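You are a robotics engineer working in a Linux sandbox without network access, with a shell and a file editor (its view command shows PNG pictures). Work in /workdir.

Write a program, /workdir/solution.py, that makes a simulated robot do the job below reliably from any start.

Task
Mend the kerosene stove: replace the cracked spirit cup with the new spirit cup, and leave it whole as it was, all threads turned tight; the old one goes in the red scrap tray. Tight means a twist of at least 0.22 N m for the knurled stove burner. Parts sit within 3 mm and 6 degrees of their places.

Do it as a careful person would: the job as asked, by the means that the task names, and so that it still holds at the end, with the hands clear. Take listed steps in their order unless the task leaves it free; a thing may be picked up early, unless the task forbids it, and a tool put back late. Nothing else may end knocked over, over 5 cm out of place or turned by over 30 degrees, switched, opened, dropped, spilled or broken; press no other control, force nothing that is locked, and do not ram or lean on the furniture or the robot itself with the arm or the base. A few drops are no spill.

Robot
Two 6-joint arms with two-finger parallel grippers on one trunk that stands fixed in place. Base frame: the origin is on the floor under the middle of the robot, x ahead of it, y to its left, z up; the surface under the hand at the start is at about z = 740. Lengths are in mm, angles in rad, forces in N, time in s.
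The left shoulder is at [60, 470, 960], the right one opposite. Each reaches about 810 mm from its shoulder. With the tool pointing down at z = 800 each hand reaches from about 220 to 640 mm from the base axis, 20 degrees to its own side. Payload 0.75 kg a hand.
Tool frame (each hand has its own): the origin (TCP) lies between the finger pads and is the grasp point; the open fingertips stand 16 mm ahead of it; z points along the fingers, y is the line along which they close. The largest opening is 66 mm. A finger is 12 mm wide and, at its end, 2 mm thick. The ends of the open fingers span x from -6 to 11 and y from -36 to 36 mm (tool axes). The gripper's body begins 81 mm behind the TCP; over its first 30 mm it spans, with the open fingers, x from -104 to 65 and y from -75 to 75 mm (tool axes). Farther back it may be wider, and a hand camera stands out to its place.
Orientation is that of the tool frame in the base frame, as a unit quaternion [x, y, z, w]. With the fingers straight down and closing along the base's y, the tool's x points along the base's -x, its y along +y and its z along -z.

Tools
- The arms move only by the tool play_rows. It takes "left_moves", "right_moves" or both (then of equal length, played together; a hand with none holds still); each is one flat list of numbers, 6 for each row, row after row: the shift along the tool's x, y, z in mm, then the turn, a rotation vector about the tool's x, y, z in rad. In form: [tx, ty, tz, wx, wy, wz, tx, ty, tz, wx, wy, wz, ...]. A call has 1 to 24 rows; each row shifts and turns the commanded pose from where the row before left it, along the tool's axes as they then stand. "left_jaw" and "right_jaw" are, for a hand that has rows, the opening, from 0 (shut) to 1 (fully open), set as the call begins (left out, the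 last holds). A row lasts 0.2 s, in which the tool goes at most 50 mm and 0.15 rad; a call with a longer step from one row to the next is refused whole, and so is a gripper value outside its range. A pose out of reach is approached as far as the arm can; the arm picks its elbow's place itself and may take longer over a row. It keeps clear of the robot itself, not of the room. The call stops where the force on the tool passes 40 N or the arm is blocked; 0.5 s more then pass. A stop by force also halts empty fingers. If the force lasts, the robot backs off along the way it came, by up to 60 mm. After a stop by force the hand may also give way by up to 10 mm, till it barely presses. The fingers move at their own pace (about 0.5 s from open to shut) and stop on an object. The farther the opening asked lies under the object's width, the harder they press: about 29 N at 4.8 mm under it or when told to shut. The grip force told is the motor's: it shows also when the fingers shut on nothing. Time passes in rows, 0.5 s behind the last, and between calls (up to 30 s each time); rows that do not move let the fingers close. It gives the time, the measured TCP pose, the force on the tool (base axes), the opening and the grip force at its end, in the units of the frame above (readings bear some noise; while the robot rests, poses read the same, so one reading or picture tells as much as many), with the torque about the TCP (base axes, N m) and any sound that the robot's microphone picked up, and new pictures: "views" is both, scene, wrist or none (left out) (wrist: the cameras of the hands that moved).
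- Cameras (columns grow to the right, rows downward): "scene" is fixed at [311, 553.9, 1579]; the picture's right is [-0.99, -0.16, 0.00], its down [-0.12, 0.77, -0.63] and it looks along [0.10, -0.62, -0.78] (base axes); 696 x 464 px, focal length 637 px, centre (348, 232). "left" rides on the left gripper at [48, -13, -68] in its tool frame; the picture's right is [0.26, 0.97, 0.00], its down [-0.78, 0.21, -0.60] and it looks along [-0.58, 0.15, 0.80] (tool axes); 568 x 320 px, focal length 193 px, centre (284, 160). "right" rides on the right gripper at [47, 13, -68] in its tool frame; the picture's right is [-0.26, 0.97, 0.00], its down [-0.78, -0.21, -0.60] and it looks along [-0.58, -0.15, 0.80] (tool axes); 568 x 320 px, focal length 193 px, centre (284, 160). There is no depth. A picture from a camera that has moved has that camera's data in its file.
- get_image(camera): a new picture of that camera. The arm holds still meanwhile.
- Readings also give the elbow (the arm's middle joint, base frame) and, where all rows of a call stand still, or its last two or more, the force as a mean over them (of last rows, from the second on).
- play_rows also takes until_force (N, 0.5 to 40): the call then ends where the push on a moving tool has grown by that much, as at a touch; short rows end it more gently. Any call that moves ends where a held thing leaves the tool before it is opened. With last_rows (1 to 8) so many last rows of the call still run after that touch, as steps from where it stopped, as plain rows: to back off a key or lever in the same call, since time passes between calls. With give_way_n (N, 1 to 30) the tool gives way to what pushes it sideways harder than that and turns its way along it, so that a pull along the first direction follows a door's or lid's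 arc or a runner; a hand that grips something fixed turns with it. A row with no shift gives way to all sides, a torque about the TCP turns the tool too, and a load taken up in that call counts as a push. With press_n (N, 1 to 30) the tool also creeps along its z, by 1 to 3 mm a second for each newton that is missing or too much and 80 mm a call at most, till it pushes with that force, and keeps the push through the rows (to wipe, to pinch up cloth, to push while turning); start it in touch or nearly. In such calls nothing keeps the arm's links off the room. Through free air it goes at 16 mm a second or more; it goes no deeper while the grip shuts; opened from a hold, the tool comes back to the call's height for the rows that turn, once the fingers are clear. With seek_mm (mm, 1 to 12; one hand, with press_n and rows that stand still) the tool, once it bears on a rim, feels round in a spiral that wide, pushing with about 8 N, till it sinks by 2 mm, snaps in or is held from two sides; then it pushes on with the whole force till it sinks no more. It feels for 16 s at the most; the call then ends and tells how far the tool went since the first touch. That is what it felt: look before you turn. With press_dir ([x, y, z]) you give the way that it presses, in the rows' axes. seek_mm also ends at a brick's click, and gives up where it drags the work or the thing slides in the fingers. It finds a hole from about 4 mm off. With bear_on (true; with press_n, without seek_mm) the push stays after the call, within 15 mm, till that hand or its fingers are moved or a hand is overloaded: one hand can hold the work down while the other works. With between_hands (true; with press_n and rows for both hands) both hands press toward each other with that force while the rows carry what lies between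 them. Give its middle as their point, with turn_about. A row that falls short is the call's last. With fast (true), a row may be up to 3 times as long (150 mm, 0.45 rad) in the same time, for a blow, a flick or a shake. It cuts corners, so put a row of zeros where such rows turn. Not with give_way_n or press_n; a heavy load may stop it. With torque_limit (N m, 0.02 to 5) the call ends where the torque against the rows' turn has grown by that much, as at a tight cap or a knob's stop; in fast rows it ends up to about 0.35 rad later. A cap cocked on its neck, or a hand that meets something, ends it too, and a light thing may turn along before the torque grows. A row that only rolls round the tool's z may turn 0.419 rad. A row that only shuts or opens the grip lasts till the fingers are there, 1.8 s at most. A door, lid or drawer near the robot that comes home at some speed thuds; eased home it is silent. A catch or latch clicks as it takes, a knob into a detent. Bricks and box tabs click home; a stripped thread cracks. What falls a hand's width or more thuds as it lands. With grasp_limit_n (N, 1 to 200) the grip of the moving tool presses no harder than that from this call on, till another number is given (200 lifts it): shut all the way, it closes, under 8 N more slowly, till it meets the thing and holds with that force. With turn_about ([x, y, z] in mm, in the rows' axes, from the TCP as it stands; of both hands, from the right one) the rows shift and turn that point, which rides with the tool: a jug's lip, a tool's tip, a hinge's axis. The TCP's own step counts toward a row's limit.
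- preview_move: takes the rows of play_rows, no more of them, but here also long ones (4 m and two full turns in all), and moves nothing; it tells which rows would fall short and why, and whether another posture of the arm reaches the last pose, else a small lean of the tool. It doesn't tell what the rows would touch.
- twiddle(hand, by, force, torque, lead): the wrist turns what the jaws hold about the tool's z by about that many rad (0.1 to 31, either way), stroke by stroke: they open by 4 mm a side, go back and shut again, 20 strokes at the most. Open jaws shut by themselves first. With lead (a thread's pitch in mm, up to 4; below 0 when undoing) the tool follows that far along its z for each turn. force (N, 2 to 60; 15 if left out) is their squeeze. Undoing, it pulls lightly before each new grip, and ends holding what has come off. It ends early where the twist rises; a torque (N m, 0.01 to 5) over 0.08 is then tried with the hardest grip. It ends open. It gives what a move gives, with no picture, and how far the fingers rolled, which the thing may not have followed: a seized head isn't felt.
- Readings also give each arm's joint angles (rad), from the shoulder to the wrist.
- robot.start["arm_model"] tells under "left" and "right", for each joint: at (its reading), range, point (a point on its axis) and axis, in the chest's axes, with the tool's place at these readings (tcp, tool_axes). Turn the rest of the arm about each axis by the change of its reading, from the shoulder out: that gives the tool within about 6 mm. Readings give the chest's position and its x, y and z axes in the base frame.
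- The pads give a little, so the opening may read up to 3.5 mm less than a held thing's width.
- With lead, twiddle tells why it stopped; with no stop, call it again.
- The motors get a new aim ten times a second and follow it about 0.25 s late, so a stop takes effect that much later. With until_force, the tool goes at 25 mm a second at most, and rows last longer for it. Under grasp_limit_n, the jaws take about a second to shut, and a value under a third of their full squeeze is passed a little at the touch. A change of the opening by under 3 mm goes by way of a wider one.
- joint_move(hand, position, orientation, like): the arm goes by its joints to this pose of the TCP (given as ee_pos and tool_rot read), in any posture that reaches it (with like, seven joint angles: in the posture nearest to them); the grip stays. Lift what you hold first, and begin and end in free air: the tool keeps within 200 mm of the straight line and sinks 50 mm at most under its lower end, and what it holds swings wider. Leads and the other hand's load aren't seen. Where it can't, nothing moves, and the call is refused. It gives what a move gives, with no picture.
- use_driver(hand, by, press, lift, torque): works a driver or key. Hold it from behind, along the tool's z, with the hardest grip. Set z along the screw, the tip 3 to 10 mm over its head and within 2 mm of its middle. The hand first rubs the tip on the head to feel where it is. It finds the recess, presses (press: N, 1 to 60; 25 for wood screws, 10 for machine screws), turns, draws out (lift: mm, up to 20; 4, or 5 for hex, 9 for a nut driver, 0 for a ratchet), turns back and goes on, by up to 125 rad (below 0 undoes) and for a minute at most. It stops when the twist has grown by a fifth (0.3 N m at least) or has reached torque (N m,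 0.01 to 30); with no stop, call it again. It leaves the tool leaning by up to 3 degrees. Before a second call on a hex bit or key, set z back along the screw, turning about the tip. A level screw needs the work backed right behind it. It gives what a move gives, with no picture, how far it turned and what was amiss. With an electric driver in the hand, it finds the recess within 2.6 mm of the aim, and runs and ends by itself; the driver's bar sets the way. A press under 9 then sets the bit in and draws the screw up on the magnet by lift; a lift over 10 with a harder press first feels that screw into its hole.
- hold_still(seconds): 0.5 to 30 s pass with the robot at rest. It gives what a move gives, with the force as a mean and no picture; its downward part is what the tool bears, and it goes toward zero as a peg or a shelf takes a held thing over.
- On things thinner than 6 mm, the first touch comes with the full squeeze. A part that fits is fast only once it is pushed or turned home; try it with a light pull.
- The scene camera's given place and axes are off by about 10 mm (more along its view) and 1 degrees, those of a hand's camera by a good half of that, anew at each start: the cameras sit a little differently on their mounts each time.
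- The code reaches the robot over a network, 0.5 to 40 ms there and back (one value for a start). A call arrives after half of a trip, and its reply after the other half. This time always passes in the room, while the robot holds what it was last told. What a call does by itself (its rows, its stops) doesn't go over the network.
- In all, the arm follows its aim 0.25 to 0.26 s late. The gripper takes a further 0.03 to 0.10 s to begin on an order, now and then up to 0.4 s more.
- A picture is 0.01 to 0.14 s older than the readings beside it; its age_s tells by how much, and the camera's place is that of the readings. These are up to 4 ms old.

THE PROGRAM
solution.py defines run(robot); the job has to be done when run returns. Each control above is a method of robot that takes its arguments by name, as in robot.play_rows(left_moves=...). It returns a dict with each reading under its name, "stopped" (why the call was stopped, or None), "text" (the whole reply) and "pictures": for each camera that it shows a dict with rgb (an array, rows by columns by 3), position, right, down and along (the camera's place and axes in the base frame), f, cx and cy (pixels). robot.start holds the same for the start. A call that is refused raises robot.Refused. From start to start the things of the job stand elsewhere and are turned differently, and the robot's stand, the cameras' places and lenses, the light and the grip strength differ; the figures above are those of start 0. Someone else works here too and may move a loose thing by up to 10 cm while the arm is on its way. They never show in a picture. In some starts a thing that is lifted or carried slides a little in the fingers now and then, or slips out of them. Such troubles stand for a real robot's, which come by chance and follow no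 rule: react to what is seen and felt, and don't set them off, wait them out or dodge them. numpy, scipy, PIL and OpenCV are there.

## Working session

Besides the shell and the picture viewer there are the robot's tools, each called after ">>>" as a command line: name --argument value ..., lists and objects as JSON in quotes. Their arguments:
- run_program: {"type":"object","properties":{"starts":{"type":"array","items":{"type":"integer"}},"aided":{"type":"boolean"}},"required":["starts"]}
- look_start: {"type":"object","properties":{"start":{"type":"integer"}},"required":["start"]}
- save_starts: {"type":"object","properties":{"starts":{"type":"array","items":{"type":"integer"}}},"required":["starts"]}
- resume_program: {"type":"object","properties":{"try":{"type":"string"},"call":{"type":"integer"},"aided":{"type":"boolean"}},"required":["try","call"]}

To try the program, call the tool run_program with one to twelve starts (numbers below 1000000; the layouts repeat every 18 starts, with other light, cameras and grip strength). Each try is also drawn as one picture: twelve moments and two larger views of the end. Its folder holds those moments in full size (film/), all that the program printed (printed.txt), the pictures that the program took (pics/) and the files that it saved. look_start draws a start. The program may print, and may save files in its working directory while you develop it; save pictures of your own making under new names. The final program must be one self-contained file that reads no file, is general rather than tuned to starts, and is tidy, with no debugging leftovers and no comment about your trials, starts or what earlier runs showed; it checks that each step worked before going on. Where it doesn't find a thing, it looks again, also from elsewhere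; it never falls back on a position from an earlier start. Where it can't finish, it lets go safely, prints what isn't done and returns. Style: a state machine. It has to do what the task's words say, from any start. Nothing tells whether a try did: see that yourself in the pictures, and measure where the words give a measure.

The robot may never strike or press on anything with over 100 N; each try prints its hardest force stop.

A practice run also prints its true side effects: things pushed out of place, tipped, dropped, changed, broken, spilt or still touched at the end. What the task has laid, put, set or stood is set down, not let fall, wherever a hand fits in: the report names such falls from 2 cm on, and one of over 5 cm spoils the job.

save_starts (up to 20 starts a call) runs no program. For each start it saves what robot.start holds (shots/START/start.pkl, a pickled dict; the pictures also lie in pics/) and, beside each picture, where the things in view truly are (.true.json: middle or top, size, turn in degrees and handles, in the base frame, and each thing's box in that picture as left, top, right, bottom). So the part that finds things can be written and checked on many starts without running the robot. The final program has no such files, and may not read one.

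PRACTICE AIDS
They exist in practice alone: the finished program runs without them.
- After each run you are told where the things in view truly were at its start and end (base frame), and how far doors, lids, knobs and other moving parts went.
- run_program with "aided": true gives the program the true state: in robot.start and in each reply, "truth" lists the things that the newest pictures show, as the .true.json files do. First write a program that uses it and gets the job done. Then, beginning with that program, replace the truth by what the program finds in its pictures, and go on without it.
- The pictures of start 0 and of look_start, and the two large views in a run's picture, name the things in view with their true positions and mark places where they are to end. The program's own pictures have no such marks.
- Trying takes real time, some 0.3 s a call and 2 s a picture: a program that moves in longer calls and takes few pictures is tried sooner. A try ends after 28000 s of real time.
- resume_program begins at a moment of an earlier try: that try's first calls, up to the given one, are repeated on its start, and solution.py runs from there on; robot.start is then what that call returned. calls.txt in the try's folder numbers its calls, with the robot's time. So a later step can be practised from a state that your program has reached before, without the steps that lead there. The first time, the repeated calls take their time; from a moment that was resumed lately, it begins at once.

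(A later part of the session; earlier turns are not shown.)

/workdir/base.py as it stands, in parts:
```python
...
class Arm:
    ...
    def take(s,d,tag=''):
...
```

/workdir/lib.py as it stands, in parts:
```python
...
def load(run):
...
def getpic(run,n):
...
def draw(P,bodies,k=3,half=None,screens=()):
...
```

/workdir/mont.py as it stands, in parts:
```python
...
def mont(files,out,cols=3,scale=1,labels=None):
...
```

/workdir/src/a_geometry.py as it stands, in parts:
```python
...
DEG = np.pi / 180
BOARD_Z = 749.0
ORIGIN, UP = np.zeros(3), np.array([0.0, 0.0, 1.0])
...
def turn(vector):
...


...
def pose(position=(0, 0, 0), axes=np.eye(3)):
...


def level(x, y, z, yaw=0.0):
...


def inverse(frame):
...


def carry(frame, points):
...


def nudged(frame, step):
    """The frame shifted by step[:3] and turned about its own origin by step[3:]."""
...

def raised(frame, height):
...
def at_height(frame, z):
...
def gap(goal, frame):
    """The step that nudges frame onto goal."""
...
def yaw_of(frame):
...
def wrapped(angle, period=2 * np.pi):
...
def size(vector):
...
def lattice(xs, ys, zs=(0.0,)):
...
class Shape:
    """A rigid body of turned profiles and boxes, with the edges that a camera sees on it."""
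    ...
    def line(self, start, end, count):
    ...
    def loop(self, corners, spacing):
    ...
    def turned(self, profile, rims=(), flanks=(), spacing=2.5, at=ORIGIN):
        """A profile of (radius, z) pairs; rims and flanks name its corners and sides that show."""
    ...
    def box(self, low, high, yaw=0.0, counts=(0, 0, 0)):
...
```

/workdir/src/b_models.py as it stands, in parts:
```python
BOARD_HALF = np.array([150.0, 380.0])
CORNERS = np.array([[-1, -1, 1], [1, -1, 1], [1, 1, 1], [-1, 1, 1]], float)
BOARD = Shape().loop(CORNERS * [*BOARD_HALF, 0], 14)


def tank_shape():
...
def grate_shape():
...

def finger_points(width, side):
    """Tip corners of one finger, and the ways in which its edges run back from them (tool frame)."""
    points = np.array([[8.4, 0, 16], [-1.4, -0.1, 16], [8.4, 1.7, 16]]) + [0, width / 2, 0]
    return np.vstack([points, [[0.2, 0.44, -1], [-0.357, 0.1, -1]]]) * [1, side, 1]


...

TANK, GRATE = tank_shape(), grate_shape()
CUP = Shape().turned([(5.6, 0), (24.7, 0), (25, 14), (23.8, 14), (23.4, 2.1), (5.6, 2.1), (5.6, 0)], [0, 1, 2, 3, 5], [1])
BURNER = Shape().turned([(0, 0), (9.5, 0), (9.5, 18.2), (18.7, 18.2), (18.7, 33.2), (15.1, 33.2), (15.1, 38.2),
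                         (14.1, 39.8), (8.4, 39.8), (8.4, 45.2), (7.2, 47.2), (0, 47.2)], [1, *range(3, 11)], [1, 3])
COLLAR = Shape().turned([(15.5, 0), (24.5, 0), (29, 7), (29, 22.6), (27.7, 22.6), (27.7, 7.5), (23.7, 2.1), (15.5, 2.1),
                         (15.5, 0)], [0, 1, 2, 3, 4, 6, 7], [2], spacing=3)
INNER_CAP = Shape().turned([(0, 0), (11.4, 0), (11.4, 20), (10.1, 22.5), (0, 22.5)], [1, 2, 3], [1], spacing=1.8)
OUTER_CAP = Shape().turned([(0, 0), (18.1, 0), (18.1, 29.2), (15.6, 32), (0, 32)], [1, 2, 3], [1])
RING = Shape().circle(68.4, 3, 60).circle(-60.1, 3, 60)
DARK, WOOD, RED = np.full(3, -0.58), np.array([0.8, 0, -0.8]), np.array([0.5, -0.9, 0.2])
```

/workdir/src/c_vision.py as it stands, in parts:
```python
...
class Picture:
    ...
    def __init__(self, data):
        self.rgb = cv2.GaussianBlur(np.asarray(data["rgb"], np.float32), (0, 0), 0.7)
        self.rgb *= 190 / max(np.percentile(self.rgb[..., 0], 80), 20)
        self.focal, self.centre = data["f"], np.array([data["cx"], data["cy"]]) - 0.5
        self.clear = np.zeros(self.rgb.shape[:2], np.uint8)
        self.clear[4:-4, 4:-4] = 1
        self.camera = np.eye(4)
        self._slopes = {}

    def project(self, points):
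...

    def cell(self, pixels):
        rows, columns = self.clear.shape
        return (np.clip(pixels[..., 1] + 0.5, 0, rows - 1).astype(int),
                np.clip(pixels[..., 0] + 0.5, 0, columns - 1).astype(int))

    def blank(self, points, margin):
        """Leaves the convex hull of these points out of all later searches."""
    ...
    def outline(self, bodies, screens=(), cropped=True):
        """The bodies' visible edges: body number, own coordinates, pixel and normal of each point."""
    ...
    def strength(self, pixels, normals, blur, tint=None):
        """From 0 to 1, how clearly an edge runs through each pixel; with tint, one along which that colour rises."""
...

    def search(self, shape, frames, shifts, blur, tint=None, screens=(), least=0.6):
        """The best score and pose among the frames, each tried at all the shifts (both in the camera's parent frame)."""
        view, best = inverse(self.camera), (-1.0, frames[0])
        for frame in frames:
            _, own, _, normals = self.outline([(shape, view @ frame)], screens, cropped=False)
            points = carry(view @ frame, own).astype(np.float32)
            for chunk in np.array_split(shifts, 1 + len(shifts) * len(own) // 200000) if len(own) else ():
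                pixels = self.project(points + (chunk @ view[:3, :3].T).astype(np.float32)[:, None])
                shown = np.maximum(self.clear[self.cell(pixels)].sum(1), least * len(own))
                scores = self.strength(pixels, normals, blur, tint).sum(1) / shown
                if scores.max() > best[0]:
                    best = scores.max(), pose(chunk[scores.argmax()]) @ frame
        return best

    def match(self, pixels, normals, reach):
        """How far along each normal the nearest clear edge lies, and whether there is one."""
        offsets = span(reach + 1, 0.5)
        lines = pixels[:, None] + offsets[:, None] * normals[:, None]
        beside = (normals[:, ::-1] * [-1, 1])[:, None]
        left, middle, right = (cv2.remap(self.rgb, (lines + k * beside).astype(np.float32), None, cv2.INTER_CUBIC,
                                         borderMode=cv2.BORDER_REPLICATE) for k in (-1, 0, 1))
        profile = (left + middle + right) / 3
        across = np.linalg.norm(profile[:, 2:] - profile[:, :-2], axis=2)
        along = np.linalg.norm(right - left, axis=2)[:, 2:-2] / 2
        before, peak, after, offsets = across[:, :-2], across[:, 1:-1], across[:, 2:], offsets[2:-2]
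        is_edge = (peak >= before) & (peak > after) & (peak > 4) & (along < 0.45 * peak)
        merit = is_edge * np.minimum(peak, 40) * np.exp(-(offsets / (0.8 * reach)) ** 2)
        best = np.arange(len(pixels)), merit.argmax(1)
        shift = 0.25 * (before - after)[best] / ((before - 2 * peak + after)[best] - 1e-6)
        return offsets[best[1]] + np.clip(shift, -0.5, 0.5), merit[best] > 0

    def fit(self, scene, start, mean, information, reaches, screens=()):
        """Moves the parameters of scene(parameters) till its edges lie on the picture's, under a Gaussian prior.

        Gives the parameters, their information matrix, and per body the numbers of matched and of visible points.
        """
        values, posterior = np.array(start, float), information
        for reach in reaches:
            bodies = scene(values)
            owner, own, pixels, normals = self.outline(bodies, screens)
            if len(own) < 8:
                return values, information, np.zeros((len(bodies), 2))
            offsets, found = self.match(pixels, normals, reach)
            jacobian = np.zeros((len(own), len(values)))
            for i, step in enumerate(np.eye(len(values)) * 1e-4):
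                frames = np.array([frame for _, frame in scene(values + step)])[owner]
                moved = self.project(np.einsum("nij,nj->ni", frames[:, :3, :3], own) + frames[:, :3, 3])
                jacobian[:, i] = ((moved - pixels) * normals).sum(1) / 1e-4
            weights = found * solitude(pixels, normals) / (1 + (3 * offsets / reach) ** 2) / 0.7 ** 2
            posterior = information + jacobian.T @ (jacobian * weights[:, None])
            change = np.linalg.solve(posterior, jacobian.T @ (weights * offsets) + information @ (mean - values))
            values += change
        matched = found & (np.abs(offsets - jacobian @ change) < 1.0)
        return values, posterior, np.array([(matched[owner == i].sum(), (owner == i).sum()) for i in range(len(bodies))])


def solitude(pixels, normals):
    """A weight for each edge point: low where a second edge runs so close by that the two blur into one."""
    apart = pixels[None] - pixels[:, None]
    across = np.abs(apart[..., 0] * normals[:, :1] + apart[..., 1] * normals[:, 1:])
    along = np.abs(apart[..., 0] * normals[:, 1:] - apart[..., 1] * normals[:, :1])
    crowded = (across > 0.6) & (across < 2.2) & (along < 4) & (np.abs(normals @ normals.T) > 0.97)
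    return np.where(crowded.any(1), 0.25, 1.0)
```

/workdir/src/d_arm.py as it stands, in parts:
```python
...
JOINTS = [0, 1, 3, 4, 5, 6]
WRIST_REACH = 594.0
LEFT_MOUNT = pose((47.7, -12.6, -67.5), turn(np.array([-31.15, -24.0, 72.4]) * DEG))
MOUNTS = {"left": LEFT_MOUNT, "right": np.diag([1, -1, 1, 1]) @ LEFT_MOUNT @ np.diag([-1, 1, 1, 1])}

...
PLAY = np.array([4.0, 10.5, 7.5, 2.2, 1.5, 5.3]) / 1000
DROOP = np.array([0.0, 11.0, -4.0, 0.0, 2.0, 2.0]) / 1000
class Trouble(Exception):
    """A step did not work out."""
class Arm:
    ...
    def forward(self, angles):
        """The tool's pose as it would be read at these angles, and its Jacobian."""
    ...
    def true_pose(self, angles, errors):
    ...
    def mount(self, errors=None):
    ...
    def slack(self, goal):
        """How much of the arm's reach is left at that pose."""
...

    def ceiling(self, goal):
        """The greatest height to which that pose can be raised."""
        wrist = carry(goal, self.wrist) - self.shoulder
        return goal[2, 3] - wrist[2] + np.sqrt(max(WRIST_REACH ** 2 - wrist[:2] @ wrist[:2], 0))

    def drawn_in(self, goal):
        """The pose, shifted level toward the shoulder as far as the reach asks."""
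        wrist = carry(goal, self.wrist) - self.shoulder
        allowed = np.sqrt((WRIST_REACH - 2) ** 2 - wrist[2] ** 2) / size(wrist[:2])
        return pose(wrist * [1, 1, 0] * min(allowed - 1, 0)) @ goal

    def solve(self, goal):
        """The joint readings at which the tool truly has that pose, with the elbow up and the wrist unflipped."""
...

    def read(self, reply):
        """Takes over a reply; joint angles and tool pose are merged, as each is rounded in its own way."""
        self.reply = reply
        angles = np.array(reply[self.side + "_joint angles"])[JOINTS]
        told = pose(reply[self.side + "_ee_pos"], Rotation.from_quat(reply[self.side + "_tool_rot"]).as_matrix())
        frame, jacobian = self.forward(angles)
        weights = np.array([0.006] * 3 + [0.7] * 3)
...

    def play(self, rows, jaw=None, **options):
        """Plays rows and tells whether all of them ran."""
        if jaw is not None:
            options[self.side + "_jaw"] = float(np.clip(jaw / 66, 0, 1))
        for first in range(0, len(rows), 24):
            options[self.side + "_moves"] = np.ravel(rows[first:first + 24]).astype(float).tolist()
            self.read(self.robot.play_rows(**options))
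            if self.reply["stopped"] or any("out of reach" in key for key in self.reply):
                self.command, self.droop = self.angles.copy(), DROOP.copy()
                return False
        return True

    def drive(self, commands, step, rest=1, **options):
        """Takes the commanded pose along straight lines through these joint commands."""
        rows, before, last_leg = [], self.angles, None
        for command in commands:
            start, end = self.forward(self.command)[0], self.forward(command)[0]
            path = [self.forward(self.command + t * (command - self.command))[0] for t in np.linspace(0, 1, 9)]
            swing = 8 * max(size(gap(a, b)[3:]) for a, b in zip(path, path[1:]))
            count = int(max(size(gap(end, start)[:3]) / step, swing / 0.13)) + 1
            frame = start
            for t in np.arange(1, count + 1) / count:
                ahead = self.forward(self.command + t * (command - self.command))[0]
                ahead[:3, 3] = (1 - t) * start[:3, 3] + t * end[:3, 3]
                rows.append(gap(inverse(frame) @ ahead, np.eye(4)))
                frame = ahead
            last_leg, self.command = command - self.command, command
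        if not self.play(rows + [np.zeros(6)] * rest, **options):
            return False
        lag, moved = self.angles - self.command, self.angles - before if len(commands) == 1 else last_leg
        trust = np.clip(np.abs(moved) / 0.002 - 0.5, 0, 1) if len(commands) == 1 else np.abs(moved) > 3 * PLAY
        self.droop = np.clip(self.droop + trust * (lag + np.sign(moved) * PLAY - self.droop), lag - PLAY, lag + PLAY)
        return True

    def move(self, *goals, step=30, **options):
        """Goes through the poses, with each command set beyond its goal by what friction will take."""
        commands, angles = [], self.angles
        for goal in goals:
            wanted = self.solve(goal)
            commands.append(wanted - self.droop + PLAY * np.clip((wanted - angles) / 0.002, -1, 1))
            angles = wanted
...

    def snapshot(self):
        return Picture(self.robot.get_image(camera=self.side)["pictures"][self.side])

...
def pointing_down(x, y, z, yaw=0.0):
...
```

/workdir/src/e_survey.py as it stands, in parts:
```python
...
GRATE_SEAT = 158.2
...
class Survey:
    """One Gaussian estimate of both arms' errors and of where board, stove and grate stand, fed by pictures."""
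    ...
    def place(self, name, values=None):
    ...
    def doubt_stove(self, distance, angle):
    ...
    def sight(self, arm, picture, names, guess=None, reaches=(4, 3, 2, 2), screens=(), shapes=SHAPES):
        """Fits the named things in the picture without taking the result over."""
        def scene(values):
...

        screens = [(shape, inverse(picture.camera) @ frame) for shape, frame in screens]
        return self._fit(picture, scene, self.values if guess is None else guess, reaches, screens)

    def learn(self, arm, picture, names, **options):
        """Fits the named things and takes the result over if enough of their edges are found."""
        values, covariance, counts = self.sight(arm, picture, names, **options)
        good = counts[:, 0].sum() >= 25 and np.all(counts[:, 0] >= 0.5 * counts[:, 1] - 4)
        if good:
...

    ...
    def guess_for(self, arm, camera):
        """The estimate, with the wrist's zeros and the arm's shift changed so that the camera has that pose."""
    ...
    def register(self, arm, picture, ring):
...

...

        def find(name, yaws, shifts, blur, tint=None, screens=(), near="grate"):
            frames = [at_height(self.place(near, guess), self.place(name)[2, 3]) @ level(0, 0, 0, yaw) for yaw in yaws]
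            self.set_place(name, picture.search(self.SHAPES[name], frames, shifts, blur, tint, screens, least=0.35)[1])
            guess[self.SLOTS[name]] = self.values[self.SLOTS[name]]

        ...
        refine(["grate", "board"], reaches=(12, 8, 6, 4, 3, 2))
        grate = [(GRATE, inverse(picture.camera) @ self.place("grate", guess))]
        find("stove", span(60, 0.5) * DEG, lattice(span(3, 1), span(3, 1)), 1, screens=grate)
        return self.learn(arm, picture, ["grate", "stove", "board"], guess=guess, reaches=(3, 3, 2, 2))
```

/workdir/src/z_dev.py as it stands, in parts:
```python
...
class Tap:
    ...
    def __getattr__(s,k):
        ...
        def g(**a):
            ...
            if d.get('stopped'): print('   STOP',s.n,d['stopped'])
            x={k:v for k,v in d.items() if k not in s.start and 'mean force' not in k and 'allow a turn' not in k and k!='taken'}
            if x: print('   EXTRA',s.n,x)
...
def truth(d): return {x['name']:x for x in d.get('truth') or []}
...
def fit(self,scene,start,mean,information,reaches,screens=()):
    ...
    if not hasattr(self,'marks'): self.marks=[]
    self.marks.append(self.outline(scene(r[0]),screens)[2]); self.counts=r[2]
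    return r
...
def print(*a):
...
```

View /workdir/v/a.png

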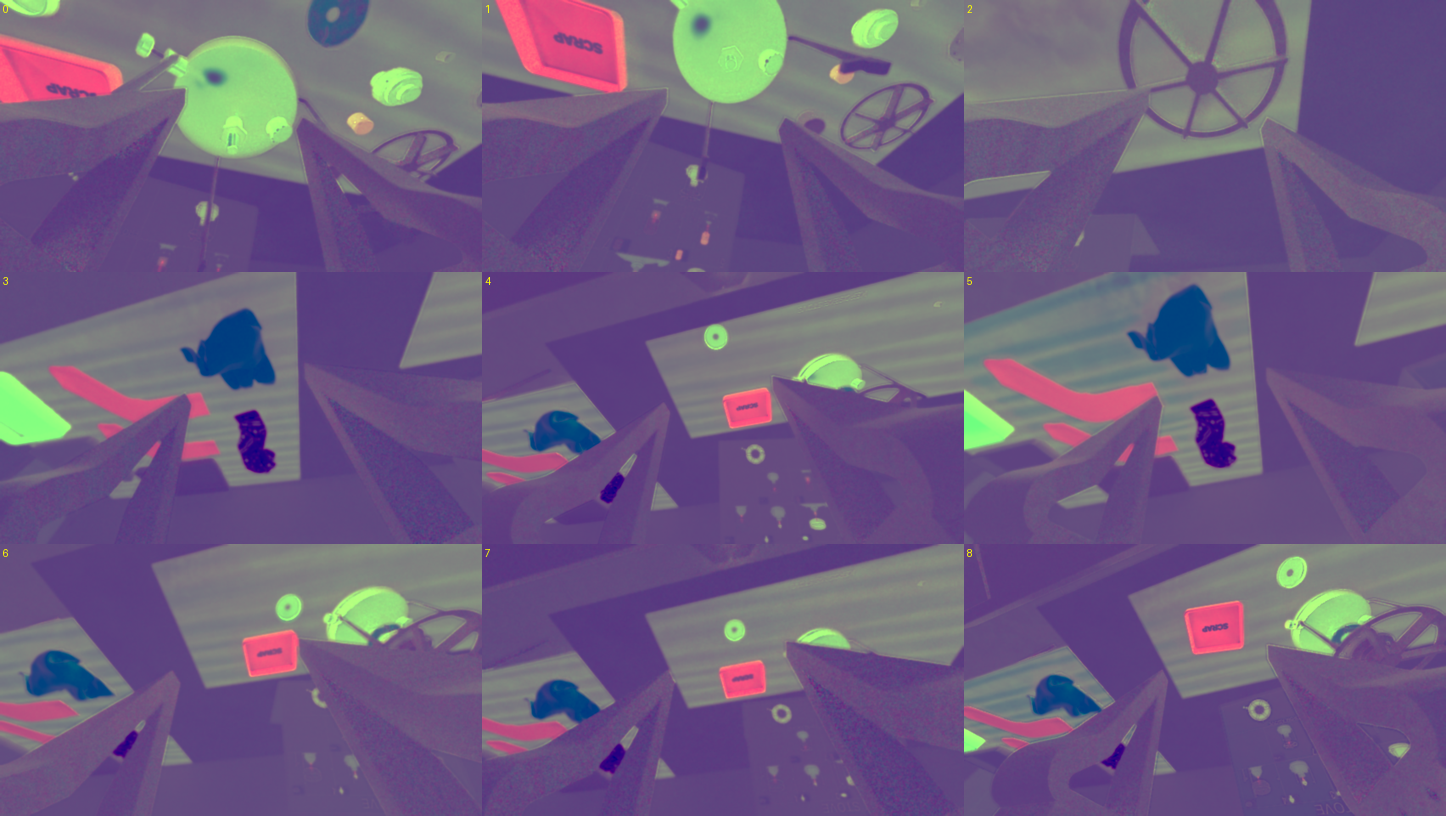

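```bash
cd /workdir && python3 - <<'E'
s=open('src/b_models.py').read()
s=s.replace("def finger_points",'''def tray_shape():
    shape = Shape()
    for side, (half, length) in enumerate([(60, 40), (50, 50)] * 2):
        axes = turn(UP * side * 90 * DEG)
        shape.box((half - 3, -length, 0), (half, length, 27), side * 90 * DEG)
        for z in (0.5, 27):
            shape.line(axes @ (half, -length, z), axes @ (half, length, z), 14)
    return shape


def stove_cloud():
    """Points on the bare stove that a hand has to miss; the pump may stand beside any of the legs."""
    cloud = Shape().turned([(64, 10), (64, 47), (50, 68), (30, 65), (10, 84), (3, 102)], rims=range(6), spacing=14)
    for leg in range(3):
        way, pump = turn(UP * leg * 120 * DEG)[:, 0], turn(UP * (leg * 120 + 20) * DEG)[:, 0]
        cloud.line(75 * way + 40 * UP, 75 * way + 172 * UP, 14).line(58 * way + 158 * UP, 70 * way + 169 * UP, 3)
        cloud.line(60 * pump + 55 * UP, 95 * pump + 75 * UP, 4)
    return cloud.points


def hand_boxes(side, width):
    """Lowest and highest corners of boxes that cover fingers, camera and gripper body (tool frame)."""
    finger = np.array([[(-3, 0, 9), (10, 5, 16)], [(-6, 0, 0), (12, 9, 9)], [(-8, 0, -18), (16, 17, 0)],
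                       [(-11, 0, -36), (23, 25, -18)], [(-17, 0, -81), (29, 25, -36)]]) + [0, width / 2, 0]
    camera = [(30, -42, -81), (70, 16, -55)] if side == "left" else [(30, -16, -81), (70, 42, -55)]
    return np.sort([*finger, *finger * [1, -1, 1], camera, [(-104, -75, -260), (70, 75, -81)]], axis=1)


def finger_points''')
s=s.replace("TANK, GRATE = tank_shape(), grate_shape()","TANK, GRATE, TRAY, STOVE_CLOUD = tank_shape(), grate_shape(), tray_shape(), stove_cloud()")
s=s.replace("BOARD = Shape().loop(CORNERS * [*BOARD_HALF, 0], 14)","BOARD = Shape().loop(CORNERS * [*BOARD_HALF, 0], 14)\nBOARD_PEG = np.array([[-90.0, 200.0, 12.0]])")
a=s.index("DARK, WOOD, RED")
s=s[:a]+'''
# A tint is the way in which the colour changes across an edge. A paint bounds log(R/G), log(G/B) and G.
DARK, WOOD = np.full(3, -0.58), np.array([0.8, 0, -0.8])
BRASS, COPPER = [(0.05, 0.47, 25), (0.55, 3, 400)], [(0.38, 0.22, 15), (1.0, 0.95, 400)]
RED, GREEN = [(0.38, -0.3, 5), (3, 0.4, 400)], [(-1, -0.15, 0), (0.06, 0.35, 150)]
STEEL, BLACK = [(-0.15, -0.2, 15), (0.24, 0.2, 400)], [(-0.3, -0.3, 0), (0.35, 0.45, 105)]

'''
open('src/b_models.py','w').write(s)

s=open('src/c_vision.py').read()
s=s.replace('''        self.focal, self.centre''','''        logs = np.log(self.rgb + 8)
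        self.colour = np.dstack([logs[..., :2] - logs[..., 1:], self.rgb[..., 1]])
        self.focal, self.centre''')
a=s.index("    def search(self"); b=s.index("    def match(self")
s=s[:a]+'''    def painted(self, pixels, paint):
        """The share of the points just inside an outline that show the paint."""
        cell = self.cell(0.85 * pixels + 0.15 * pixels.mean(-2, keepdims=True))
        colour, clear = self.colour[cell], self.clear[cell]
        shown = np.maximum(clear.sum(-1), 0.3 * clear.shape[-1])
        return (np.all((colour > paint[0]) & (colour < paint[1]), axis=-1) * clear).sum(-1) / shown

    def search(self, shape, frames, shifts, blur, tint=None, paint=None, screens=(), least=0.6):
        """The best score and pose among the frames, each tried at all the shifts (both in the camera's parent frame)."""
        view, best = inverse(self.camera), (0.0, frames[0])
        for frame in frames:
            _, own, _, normals = self.outline([(shape, view @ frame)], self.viewed(screens), cropped=False)
            if len(own) < 8:
                continue
            points, moves = carry(view @ frame, own).astype(np.float32), (shifts @ view[:3, :3].T).astype(np.float32)
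            weights = np.ones(len(shifts))
            if paint is not None:
                weights = np.minimum(2.5 * self.painted(self.project(points[::1 + len(own) // 24] + moves[:, None]), paint), 1)
            likely = np.flatnonzero(weights > 0.4)
            for chunk in np.array_split(likely, 1 + len(likely) * len(own) // 200000) if len(likely) else ():
                pixels = self.project(points + moves[chunk, None])
                shown = np.maximum(self.clear[self.cell(pixels)].sum(1), least * len(own))
                scores = weights[chunk] * self.strength(pixels, normals, blur, tint).sum(1) / shown
                if scores.max() > best[0]:
                    best = scores.max(), pose(shifts[chunk[scores.argmax()]]) @ frame
        return best

'''+s[b:]
s=s.replace('''    def cell(self''','''    def viewed(self, bodies):
        return [(shape, inverse(self.camera) @ frame) for shape, frame in bodies]

    def cell(self''')
s=s.replace("            owner, own, pixels, normals = self.outline(bodies, screens)","            owner, own, pixels, normals = self.outline(bodies, self.viewed(screens))")
s=s.replace('''

def solitude''','''
    def refine(self, thing, frame, spread, screens=()):
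        """The thing's pose near frame (spread: mm and degrees), and from 0 to 1 how well the picture bears it out."""
        def scene(step):
            return self.viewed([(thing.shape, nudged(frame, step))])

        prior = np.diag((np.array(spread) * [1, 1, 1, DEG, DEG, DEG]) ** -2)
        step, _, ((matched, visible),) = self.fit(scene, np.zeros(6), np.zeros(6), prior, (4, 3, 3, 2, 2), screens)
        whole = self.outline(scene(step), cropped=False)[2]
        if visible < 8 or self.painted(self.outline(scene(step), self.viewed(screens), False)[2], thing.paint) < 0.2:
            return frame, 0.0
        return nudged(frame, step), matched / max(visible, 0.45 * len(whole))


def solitude''')
open('src/c_vision.py','w').write(s)

s=open('src/d_arm.py').read()
a=s.index("    def play(self"); b=s.index("    def drive(self")
s=s[:a]+'''    def play(self, rows, jaw=None, **options):
        """Plays rows and tells whether a torque limit ended them; any other stop is trouble."""
        if jaw is not None:
            options[self.side + "_jaw"] = float(np.clip(jaw / FULLY_OPEN, 0, 1))
        for first in range(0, len(rows), 24):
            options[self.side + "_moves"] = np.ravel(rows[first:first + 24]).astype(float).tolist()
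            self.read(self.robot.play_rows(**options))
            stop = self.reply["stopped"] or next((key for key in self.reply if "out of reach" in key), None)
            if stop:
                self.command, self.droop = self.angles.copy(), DROOP.copy()
                if "torque_limit" in options and "torque" in stop:
                    return True
                raise Trouble(stop)
        return False

    def drive(self, command, step, rest=1, free=True, **options):
        """Takes the commanded pose along a straight line to this joint command; in free air it learns the droop."""
        rows, before, change = [], self.angles, command - self.command
        path = [self.forward(self.command + t * change)[0] for t in np.linspace(0, 1, 9)]
        swing = 8 * max(size(gap(a, b)[3:]) for a, b in zip(path, path[1:]))
        count = int(max(size(gap(path[-1], path[0])[:3]) / step, swing / 0.13)) + 1
        frame = path[0]
        for t in np.arange(1, count + 1) / count:
            ahead = self.forward(self.command + t * change)[0]
            ahead[:3, 3] = (1 - t) * path[0][:3, 3] + t * path[-1][:3, 3]
            rows.append(gap(inverse(frame) @ ahead, np.eye(4)))
            frame = ahead
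        self.command = command
        self.play(rows + [np.zeros(6)] * rest, **options)
        if free:
            lag, moved = self.angles - self.command, self.angles - before
            trust = 0.7 * np.clip(np.abs(moved) / 0.006 - 0.3, 0, 1)
            self.droop = np.clip(self.droop + trust * (lag + np.sign(moved) * PLAY - self.droop), lag - PLAY, lag + PLAY)

    def move(self, goal, step=30, **options):
        """Goes to the pose, with the command set beyond it by what friction will take."""
        wanted = self.solve(self.drawn_in(goal))
        self.drive(wanted - self.droop + PLAY * np.clip((wanted - self.angles) / 0.003, -1, 1), step, **options)

    def trim(self, goal, height_tolerance):
        """One correction. The wrist has the least friction, so it takes what is small and sideways."""
        error, jacobian = gap(goal, self.tool), self.forward(self.angles)[1]
        change = np.linalg.solve(jacobian, error)
        free = np.r_[np.abs(change[:3]) > [0.003, height_tolerance / 600, 0.004], True, True, True]
        weights = np.array([10, 10, 1, 60, 60, 60])[:, None]
        change[~free] = 0
        change[free] = np.linalg.lstsq(jacobian[:, free] * weights, error * weights[:, 0], rcond=None)[0]
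        free &= np.abs(change) > [0.0003, 0.0003, 0.0003, 0.0006, 0.0006, 0.004]
        lead = np.sign(change) * (self.command + self.droop - self.angles)
        self.drive(self.command + free * (0.7 * change + 0.45 * np.sign(change) * (PLAY - lead)), step=6)

    def settle(self, goal, tolerance=0.7, height_tolerance=1.8, tries=7, **options):
        """Goes to the pose and corrects till the tool rests there."""
        self.move(goal, **options)
        for _ in range(tries):
            error = gap(goal, self.tool)
            if size(error[:2]) < tolerance and abs(error[2]) < height_tolerance and size(error[3:]) < 1.2 * DEG:
                return
            if self.force[2] > 2 * TOUCH:
                break
            self.trim(goal, height_tolerance)
        if size(gap(goal, self.tool)[:3] * [1, 1, 0.5]) > tolerance + 1.5:
            raise Trouble(f"something keeps the {self.side} hand from its place")

    def touch_down(self, goal):
        """Lowers the tool gently past the pose till something bears it; gives how far above the pose that is."""
        for depth in (0.5, 3, 5.5, 8):
            self.move(raised(goal, -depth), step=3, rest=3, free=False)
            if self.force[2] > TOUCH:
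                break
        return self.tool[2, 3] - goal[2, 3]

    def relax(self):
        """Takes the push off the tool without moving it."""
        self.drive(self.angles - self.droop, step=6, free=False)

    def roll(self, angle, rate=0.4, **options):
        """Turns the last joint alone; with the tool pointing down, a positive angle is anticlockwise from above."""
        count = int(abs(angle) / rate) + 1
        self.command = self.command + np.eye(6)[5] * angle
        return self.play([np.eye(6)[5] * -angle / count] * count + [np.zeros(6)] * 2, **options)

    def jaws(self, width):
        self.play([np.zeros(6)] * 4, jaw=width)

'''+s[s.index("    def snapshot"):]
s=s.replace("WRIST_REACH = 594.0","WRIST_REACH = 594.0\nFULLY_OPEN = 66.0\nTOUCH = 6.0")
open('src/d_arm.py','w').write(s)

s=open('src/e_survey.py').read()
s=s.replace("        screens = [(shape, inverse(picture.camera) @ frame) for shape, frame in screens]\n","")
s=s.replace("shifts, blur, tint, screens, least=0.35)","shifts, blur, tint, None, screens, 0.35)")
s=s.replace('''        grate = [(GRATE, inverse(picture.camera) @ self.place("grate", guess))]
''','''        grate = [(GRATE, self.place("grate", guess))]
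''')
s=s.rstrip()+'''

    def enrol(self, arm, picture, screens):
        """Finds the errors of the second arm from a picture of the board and stove, whose places are known."""
        board, frames = self.place("board"), []
        for zeros in lattice(*[span(8, 2) * DEG] * 3):
            errors = arm.errors.copy()
            errors[3:6] = zeros
            frames.append(picture.camera @ inverse(arm.true_pose(arm.angles, errors) @ arm.mount()) @ board)
        _, frame = picture.search(BOARD, frames, lattice(*[span(10, 10)] * 3), 4, WOOD, least=0.35)
        guess = self.guess_for(arm, board @ inverse(frame) @ picture.camera)
        guess = self.sight(arm, picture, ["board"], guess, (12, 8, 6, 4, 3))[0][:43]
        picture.camera = self.camera(arm, guess)
        return self.learn(arm, picture, ["board", "stove"], guess=guess, reaches=(6, 4, 3, 2, 2), screens=screens)

    def follow_stove(self, arm, picture, riders, screens, wide=False):
        """Finds the stove anew near its last place; riders are (shape, height) of the parts on it."""
        last = frame = self.place("stove")
        for distance, angle, step in [(120, 60, 4)] * wide + [(12, 14, 2), (2, 2, 0.5)]:
            frames = [frame @ level(0, 0, 0, yaw) for yaw in span(angle, step) * DEG]
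            _, frame = picture.search(TANK, frames, lattice(*[span(distance, step)] * 2), max(step, 1), screens=screens)
        jump, guess, covariance = gap(frame, last), self.values.copy(), self.covariance.copy()
        guess[self.SLOTS["stove"]] = *frame[:2, 3], wrapped(yaw_of(frame), 120 * DEG)
        self.doubt_stove(0.2 + size(jump[:2]), 0.004 + abs(jump[5]))
        screens = [*screens, *((shape, raised(frame, height)) for shape, height in riders)]
        if self.learn(arm, picture, ["stove", "board"], guess=guess, screens=screens):
            return True
        self.covariance = covariance
        return False

'''
s=s.replace("good = counts[:, 0].sum() >= 25 and","good = counts[0, 0] >= 25 and")
open('src/e_survey.py','w').write(s)
E
cat > src/f_bench.py <<'E'

# ---------------------------------------------------------------- the bench

WORK_YAW = -30 * DEG
TRAY_FLOOR = 4.0


class Thing:
    """Something loose: how it looks, and where it was seen last."""

    def __init__(self, name, shape, paint, symmetry=0):
        self.name, self.shape, self.paint = name, shape, paint
        self.yaws = span(symmetry / 2, 5) * DEG
        self.radius, self.height = np.linalg.norm(shape.points[:, :2], axis=1).max(), shape.points[:, 2].max()
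        self.cloud = shape.points[::3]
        self.frame = None


class Part(Thing):
    """A part of the stove.

    seat: height of its underside over the board when fitted; entry: how far above that it comes free; tips: where on
    its height the fingertips go; across, opening: the jaws' width on it and round it; spot: its place on the board.
    """

    def __init__(self, name, shape, paint, seat, entry, tips, across, opening, spot, pad=3.0, symmetry=0):
        super().__init__(name, shape, paint, symmetry)
        self.seat, self.entry, self.tips, self.across, self.opening = seat, entry, tips, across, opening
        self.spot, self.pad = spot, pad

    def grip(self, yaw=WORK_YAW, tilt=0.0):
        """The tool's pose in the part's frame."""
        return pointing_down(0, 0, self.tips + 5, yaw) @ pose(axes=turn((0, tilt, 0))) @ pose((-self.pad, 0, -11))


class Bench:
    """What stands where, and where a hand has room."""

    def __init__(self):
        self.survey = Survey()
        cup = dict(seat=84, entry=18, tips=3, across=49.3, opening=57, spot=(-90, 110))
        self.old_cup, self.new_cup = Part("cracked cup", CUP, GREEN, **cup), Part("new cup", CUP, BRASS, **cup)
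        self.burner = Part("burner", BURNER, BRASS, 86, 16, 20, 37, 47, (-30, 190), pad=0)
        self.grate = Part("grate", GRATE, BLACK, GRATE_SEAT, 10, 7.5, 31.5, 48, (55, 295), symmetry=60)
        upper = [self.burner,
                 Part("wind collar", COLLAR, STEEL, 119.2, 14, 7, 57, FULLY_OPEN, (-85, 300)),
                 Part("inner cap", INNER_CAP, COPPER, 125.9, 7.5, 8, 22.2, 33, (35, 170)),
                 Part("outer cap", OUTER_CAP, STEEL, 121.2, 27, 18, 35.2, 44, (105, 165)),
                 self.grate]
        self.stack, self.mended = [self.old_cup, *upper], [self.new_cup, *upper]
        self.tray = Thing("scrap tray", TRAY, RED, symmetry=180)
        self.things = [self.tray, self.old_cup, *self.mended]

    @property
    def stove(self):
        return self.survey.place("stove")

    @property
    def board(self):
        return self.survey.place("board")

    def seat(self, part):
        return raised(self.stove, part.seat)

    def placed(self, but=None):
        """The things whose places are known, with their poses."""
        return [(thing, self.seat(thing) if thing in self.stack and thing is not self.grate else thing.frame)
                for thing in self.things if thing is not but and (thing in self.stack or thing.frame is not None)]

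    def obstacles(self, but=None):
        return np.vstack([carry(self.stove, STOVE_CLOUD), carry(self.board, BOARD_PEG),
                          *(carry(frame, thing.cloud) for thing, frame in self.placed(but))])

    def in_tray(self, thing):
        if thing.frame is None or thing in self.stack:
            return False
        middle = carry(inverse(self.tray.frame) @ thing.frame, UP * thing.height / 2)
        return bool(np.all(np.abs(middle) < (45, 35, 26)))

    def best_pose(self, arm, part, choices, opening):
        """Of (cost, tool pose) pairs, the cheapest pose that is within reach and leaves the hand room, or None."""
        leaflet = carry(self.board, lattice([BOARD_HALF[0] + 55], span(380, 20), [30, 90, 150, 210]))
        obstacles, boxes = np.vstack([self.obstacles(part), leaflet]), hand_boxes(arm.side, opening)
        corners = np.array([corner for box in boxes[-2:] for corner in itertools.product(*box.T)])
        least, best = np.inf, None
        for cost, tool in sorted(choices, key=lambda choice: choice[0]):
            if cost >= least:
                break
            if arm.slack(tool) > 4:
                room = min(clearance(tool, boxes, obstacles), carry(tool, corners)[:, 2].min() - BOARD_Z + 8)
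                cost += 3 * max(22 - room, 0)
                if room > 7 and cost < least and arm.reaches(tool):
                    least, best = cost, tool
        return best

    def grasp_pose(self, arm, part, frame, tilts=(0, -8, 8, -16, 16, -24, 24)):
        """How to grasp the part where it stands, or None."""
        yaws = span(180, 60 if part is self.grate else 10)
        choices = [(abs(yaw) / 6 + 4 * abs(tilt), frame @ part.grip(WORK_YAW + yaw * DEG, tilt * DEG))
                   for yaw in yaws for tilt in tilts]
        return self.best_pose(arm, part, choices, part.opening + 4)

    def release_pose(self, arm, part, held, place, tilts=(0,)):
        """How to set the held part down at that place, or None."""
        upright = level(0, 0, 0, -yaw_of(inverse(held))) @ inverse(held)
        ahead = WORK_YAW if arm.side == "left" else -WORK_YAW
        choices = [(abs(yaw) / 6 + 4 * abs(tilt), level(*place, ahead + yaw * DEG)
                    @ pose(UP * part.radius * np.sin(abs(tilt) * DEG), turn((0, tilt * DEG, 0))) @ upright)
                   for yaw in span(180, 15) for tilt in tilts]
        return self.best_pose(arm, part, choices, part.opening)

    def free_spot(self, arm, part, held, taker):
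        """A bare place on the board where the arm can set the part down and the taker can pick it up, or None."""
        spots = carry(self.board, lattice(*(np.arange(-half, half, 12) for half in BOARD_HALF - part.radius - 10)))
        obstacles = self.obstacles(part)
        room = np.linalg.norm(spots[:, None, :2] - obstacles[:, :2], axis=2).min(1) - part.radius
        wished = carry(self.board, (*part.spot, 0))
        costs = np.linalg.norm(spots - wished, axis=1) + 6 * np.maximum(40 - room, 0)
        for spot in spots[room > 18][np.argsort(costs[room > 18])]:
            if all(hand.slack(level(*spot) @ part.grip()) > 12 for hand in (arm, taker)) \
                    and self.release_pose(arm, part, held, spot) is not None \
                    and self.grasp_pose(taker, part, level(*spot), tilts=[0]) is not None:
                return spot
        raise Trouble(f"there is no room for the {part.name}")

    def tray_pose(self, arm, held, tilts):
        """How to set the cracked cup down in the tray, or None."""
        toward = np.sign(carry(inverse(self.tray.frame), arm.shoulder)) * [16, 8, 0]
        for shift, allowed in ((0 * toward, [0]), (toward, tilts)):
            tool = self.release_pose(arm, self.old_cup, held, carry(self.tray.frame, shift + UP * TRAY_FLOOR), allowed)
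            if tool is not None:
                return tool
        return None

    def crossing(self, arm, goal, load):
        """The ends of the lowest level way on which the hand and its load clear everything, up to over the goal."""
        boxes = hand_boxes(arm.side, arm.width if len(load) else FULLY_OPEN)
        if len(load):
            boxes = np.vstack([boxes, [[load.min(0), load.max(0)]]])
        start, change, obstacles = arm.tool, arm.solve(arm.drawn_in(goal)) - arm.angles, self.obstacles()
        shares = np.linspace(0, 1, 2 + int(size(gap(goal, start)[:2]) / 15 + abs(change[5]) / 0.15))
        attitudes = [arm.true_pose(arm.angles + t * change, arm.errors)[:3, :3] for t in shares]
        for z in max(start[2, 3], goal[2, 3]) + np.arange(0, 260, 6):
            ends = [arm.drawn_in(at_height(frame, z)) for frame in (start, goal)]
            if all(clearance(pose((1 - t) * ends[0][:3, 3] + t * ends[1][:3, 3], axes), boxes, obstacles) > 16
                   for t, axes in zip(shares, attitudes)):
                break
        return ends


def clearance(tool, boxes, obstacles):
    points = carry(inverse(tool), obstacles)[:, None]
    return np.linalg.norm(np.maximum(np.maximum(boxes[:, 0] - points, points - boxes[:, 1]), 0), axis=2).min()

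E
python3 - <<'E'
s=open('/workdir/src/d_arm.py').read()
s=s.replace('''    def read(self, reply)''','''    def reaches(self, goal):
        try:
            self.solve(goal)
        except Trouble:
            return False
        return True

    def read(self, reply)''')
a=s.index("    def ceiling"); b=s.index("    def drawn_in")
s=s[:a]+s[b:]
open('/workdir/src/d_arm.py','w').write(s)
s=open('/workdir/src/z_dev.py').read()
s=s.replace("self.outline(scene(r[0]),screens)","self.outline(scene(r[0]),self.viewed(screens))").replace("and k!='taken'","and k!='taken' and 'stop' not in k")
open('/workdir/src/z_dev.py','w').write(s)
E
cat > s4.py <<'E'
from lib import *
B=Bench(); ims=[]; n={t.name:t for t in B.things}
# held
for name,views in {'grate':[(7,17),(7,21)],'outer cap':[(7,36),(7,38),(7,42)],'inner cap':[(8,6),(8,8)],'wind collar':[(8,34),(8,36)],'burner':[(12,16),(12,18),(12,20)],'cracked cup':[(12,50),(12,52),(12,54)]}.items():
    for r,c in views:
        P=getpic(r,c); P.camera=inverse(P.c['tool'])@P.camera; p=n[name]; t=time.time()
        s,f=P.search(p.shape,[inverse(p.grip(tilt=a)) for a in span(32,4)*DEG],lattice(span(10,1),[0],span(12,1)),2,paint=p.paint)
        g,q=P.refine(p,f,(2,.4,2,.7,3,1)); print(name,r,c,round(s,2),round(q,2),P.counts.ravel(),gap(f,inverse(p.grip()))*[1,1,1,57,57,57],gap(g,inverse(p.grip()))*[1,1,1,57,57,57],round(time.time()-t,1))
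for name,views in {'scrap tray':[(7,30),(7,13),(7,3)],'new cup':[(7,13),(7,5)],'grate':[(7,25),(8,8)],'outer cap':[(7,46),(7,49)],'inner cap':[(8,14),(12,67)],'wind collar':[(8,42)],'burner':[(12,26),(12,67)],'cracked cup':[(12,60)]}.items():
    for r,c in views:
        try: P=getpic(r,c)
        except KeyError: continue
        p=n[name]; t=time.time(); T=[v for k,v in P.truth.items() if name.split()[0] in k and name.split()[-1] in k][0]['centre']
        P.blank(carry(inverse(P.camera)@level(404,119,749),TANK.points[:66]),3)
        s,f=P.search(p.shape,[level(T[0]+20+dx,T[1]+30+dy,749,a) for a in p.yaws for dx in (-84,0,84) for dy in (-84,0,84)],lattice(span(42,3),span(42,3)),2.5,paint=p.paint,least=.5)
        s2,f=P.search(p.shape,[f],lattice(span(4,1),span(4,1)),1,paint=p.paint,least=.5)
        g,q=P.refine(p,f,(3,3,1.5,1,1,4)); print(name,r,c,round(s,2),round(s2,2),round(q,2),P.counts.ravel(),g[:3,3],T,round(time.time()-t,1))
        ims.append(draw(P,P.viewed([(p.shape,g)]),2,75))
mont(ims,'v/a.png',5)
E
rm v/a.png; python3 s4.py
```

```text
grate 7 17 0.55 0.72 [151 210] [-1.  0.  3.  0.  0.  0.] [-0.37  0.03  1.47 -0.07  0.06  0.35] 0.6
grate 7 21 0.58 0.77 [160 209] [0. 0. 2. 0. 0. 0.] [-0.17  0.06  1.33 -0.07  0.27  0.4 ] 0.6
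outer cap 7 36 0.7 0.42 [28 67] [-16.19  -0.     3.51  -0.   -31.83   0.  ] [-16.17   0.02   3.06  -0.11 -32.04  -0.08] 0.2
outer cap 7 38 0.48 0.83 [80 96] [0. 0. 4. 0. 0. 0.] [-0.22  0.2   5.1  -0.22  0.06  0.  ] 0.2
outer cap 7 42 0.72 0.92 [87 95] [0. 0. 5. 0. 0. 0.] [-0.09  0.36  5.02 -0.32  0.3   0.  ] 0.2
inner cap 8 6 0.54 0.83 [45 54] [-1.09  0.    6.97  0.    3.98 -0.  ] [-0.74  0.15  4.37  0.08  0.29 -0.  ] 0.1
inner cap 8 8 0.51 0.27 [14 52] [-16.1   -0.    10.48  -0.   -27.86  -0.  ] [-16.43   0.4   11.71   0.59 -25.49   0.36] 0.2
wind collar 8 34 0.62 0.58 [119 205] [0. 0. 2. 0. 0. 0.] [ 0.2   0.05  1.91  0.31  0.74 -0.  ] 0.3
wind collar 8 36 0.66 0.65 [134 206] [0. 0. 2. 0. 0. 0.] [ 0.26  0.19  2.04  0.07  0.95 -0.  ] 0.4
burner 12 16 0.51 0.84 [116 138] [ 2.  0. -3.  0.  0.  0.] [ 1.55  0.18 -2.21  0.01  0.    0.  ] 0.3
burner 12 18 0.56 0.8 [111 138] [-0.74  0.   -3.06 -0.   -3.98 -0.  ] [ 1.47  0.27 -2.29 -0.14 -0.22 -0.01] 0.2
burner 12 20 0.54 0.8 [111 139] [-0.74  0.   -3.06 -0.   -3.98 -0.  ] [ 1.25  0.27 -2.25 -0.12 -0.46 -0.01] 0.3
cracked cup 12 50 0.78 0.51 [ 74 144] [6. 0. 2. 0. 0. 0.] [ 6.95 -0.27 -0.37 -0.92  2.31  0.03] 0.2
cracked cup 12 52 0.83 0.77 [109 142] [ 7.56  0.   -1.02  0.    3.98 -0.  ] [ 7.12 -0.16 -0.66  0.29  0.49 -0.02] 0.3
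cracked cup 12 54 0.87 0.59 [ 73 123] [ 6.89  0.   -0.08 -0.   -7.96  0.  ] [ 6.57 -0.05 -0.09  0.54 -8.5   0.12] 0.3
scrap tray 7 30 0.84 0.8 0.81 [47 58] [440.2  -73.09 746.8 ] [444.0, -60.0, 763.0] 2.6
scrap tray 7 13 0.49 0.49 0.66 [25 37] [441.2  -71.24 748.92] [444.0, -60.0, 763.0] 1.3
new cup 7 13 0.71 0.74 0.74 [134 180] [339.63 -81.89 747.5 ] [343.0, -71.0, 756.0] 0.1
grate 7 25 0.58 0.56 0.66 [194 295] [436.98 415.24 751.27] [431.0, 426.0, 757.0] 3.6
grate 8 8 0.56 0.67 0.76 [240 315] [437.67 415.21 748.63] [431.0, 426.0, 757.0] 2.7
outer cap 7 46 0.45 0.37 0.39 [ 49 125] [422.82 365.46 747.8 ] [465.0, 299.0, 765.0] 0.1
outer cap 7 49 0.63 0.66 0.9 [114 126] [469.59 288.11 749.15] [465.0, 299.0, 765.0] 0.1
inner cap 8 14 0.67 0.74 0.89 [100 112] [386.22 288.05 749.26] [382.0, 297.0, 760.0] 0.0
inner cap 12 67 0.48 0.58 0.87 [ 88 101] [386.1  289.97 747.66] [382.0, 297.0, 760.0] 0.0
wind collar 8 42 0.63 0.7 0.6 [146 245] [301.52 427.31 746.33] [293.0, 435.0, 760.0] 0.2
burner 12 26 0.45 0.53 0.82 [173 210] [332.5  278.37 749.82] [328.0, 287.0, 772.0] 0.1
burner 12 67 0.47 0.55 0.8 [156 194] [331.62 279.86 748.33] [328.0, 287.0, 772.0] 0.1
cracked cup 12 60 0.81 0.76 0.79 [135 171] [292.85 190.41 748.77] [290.0, 197.0, 756.0] 0.1
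```

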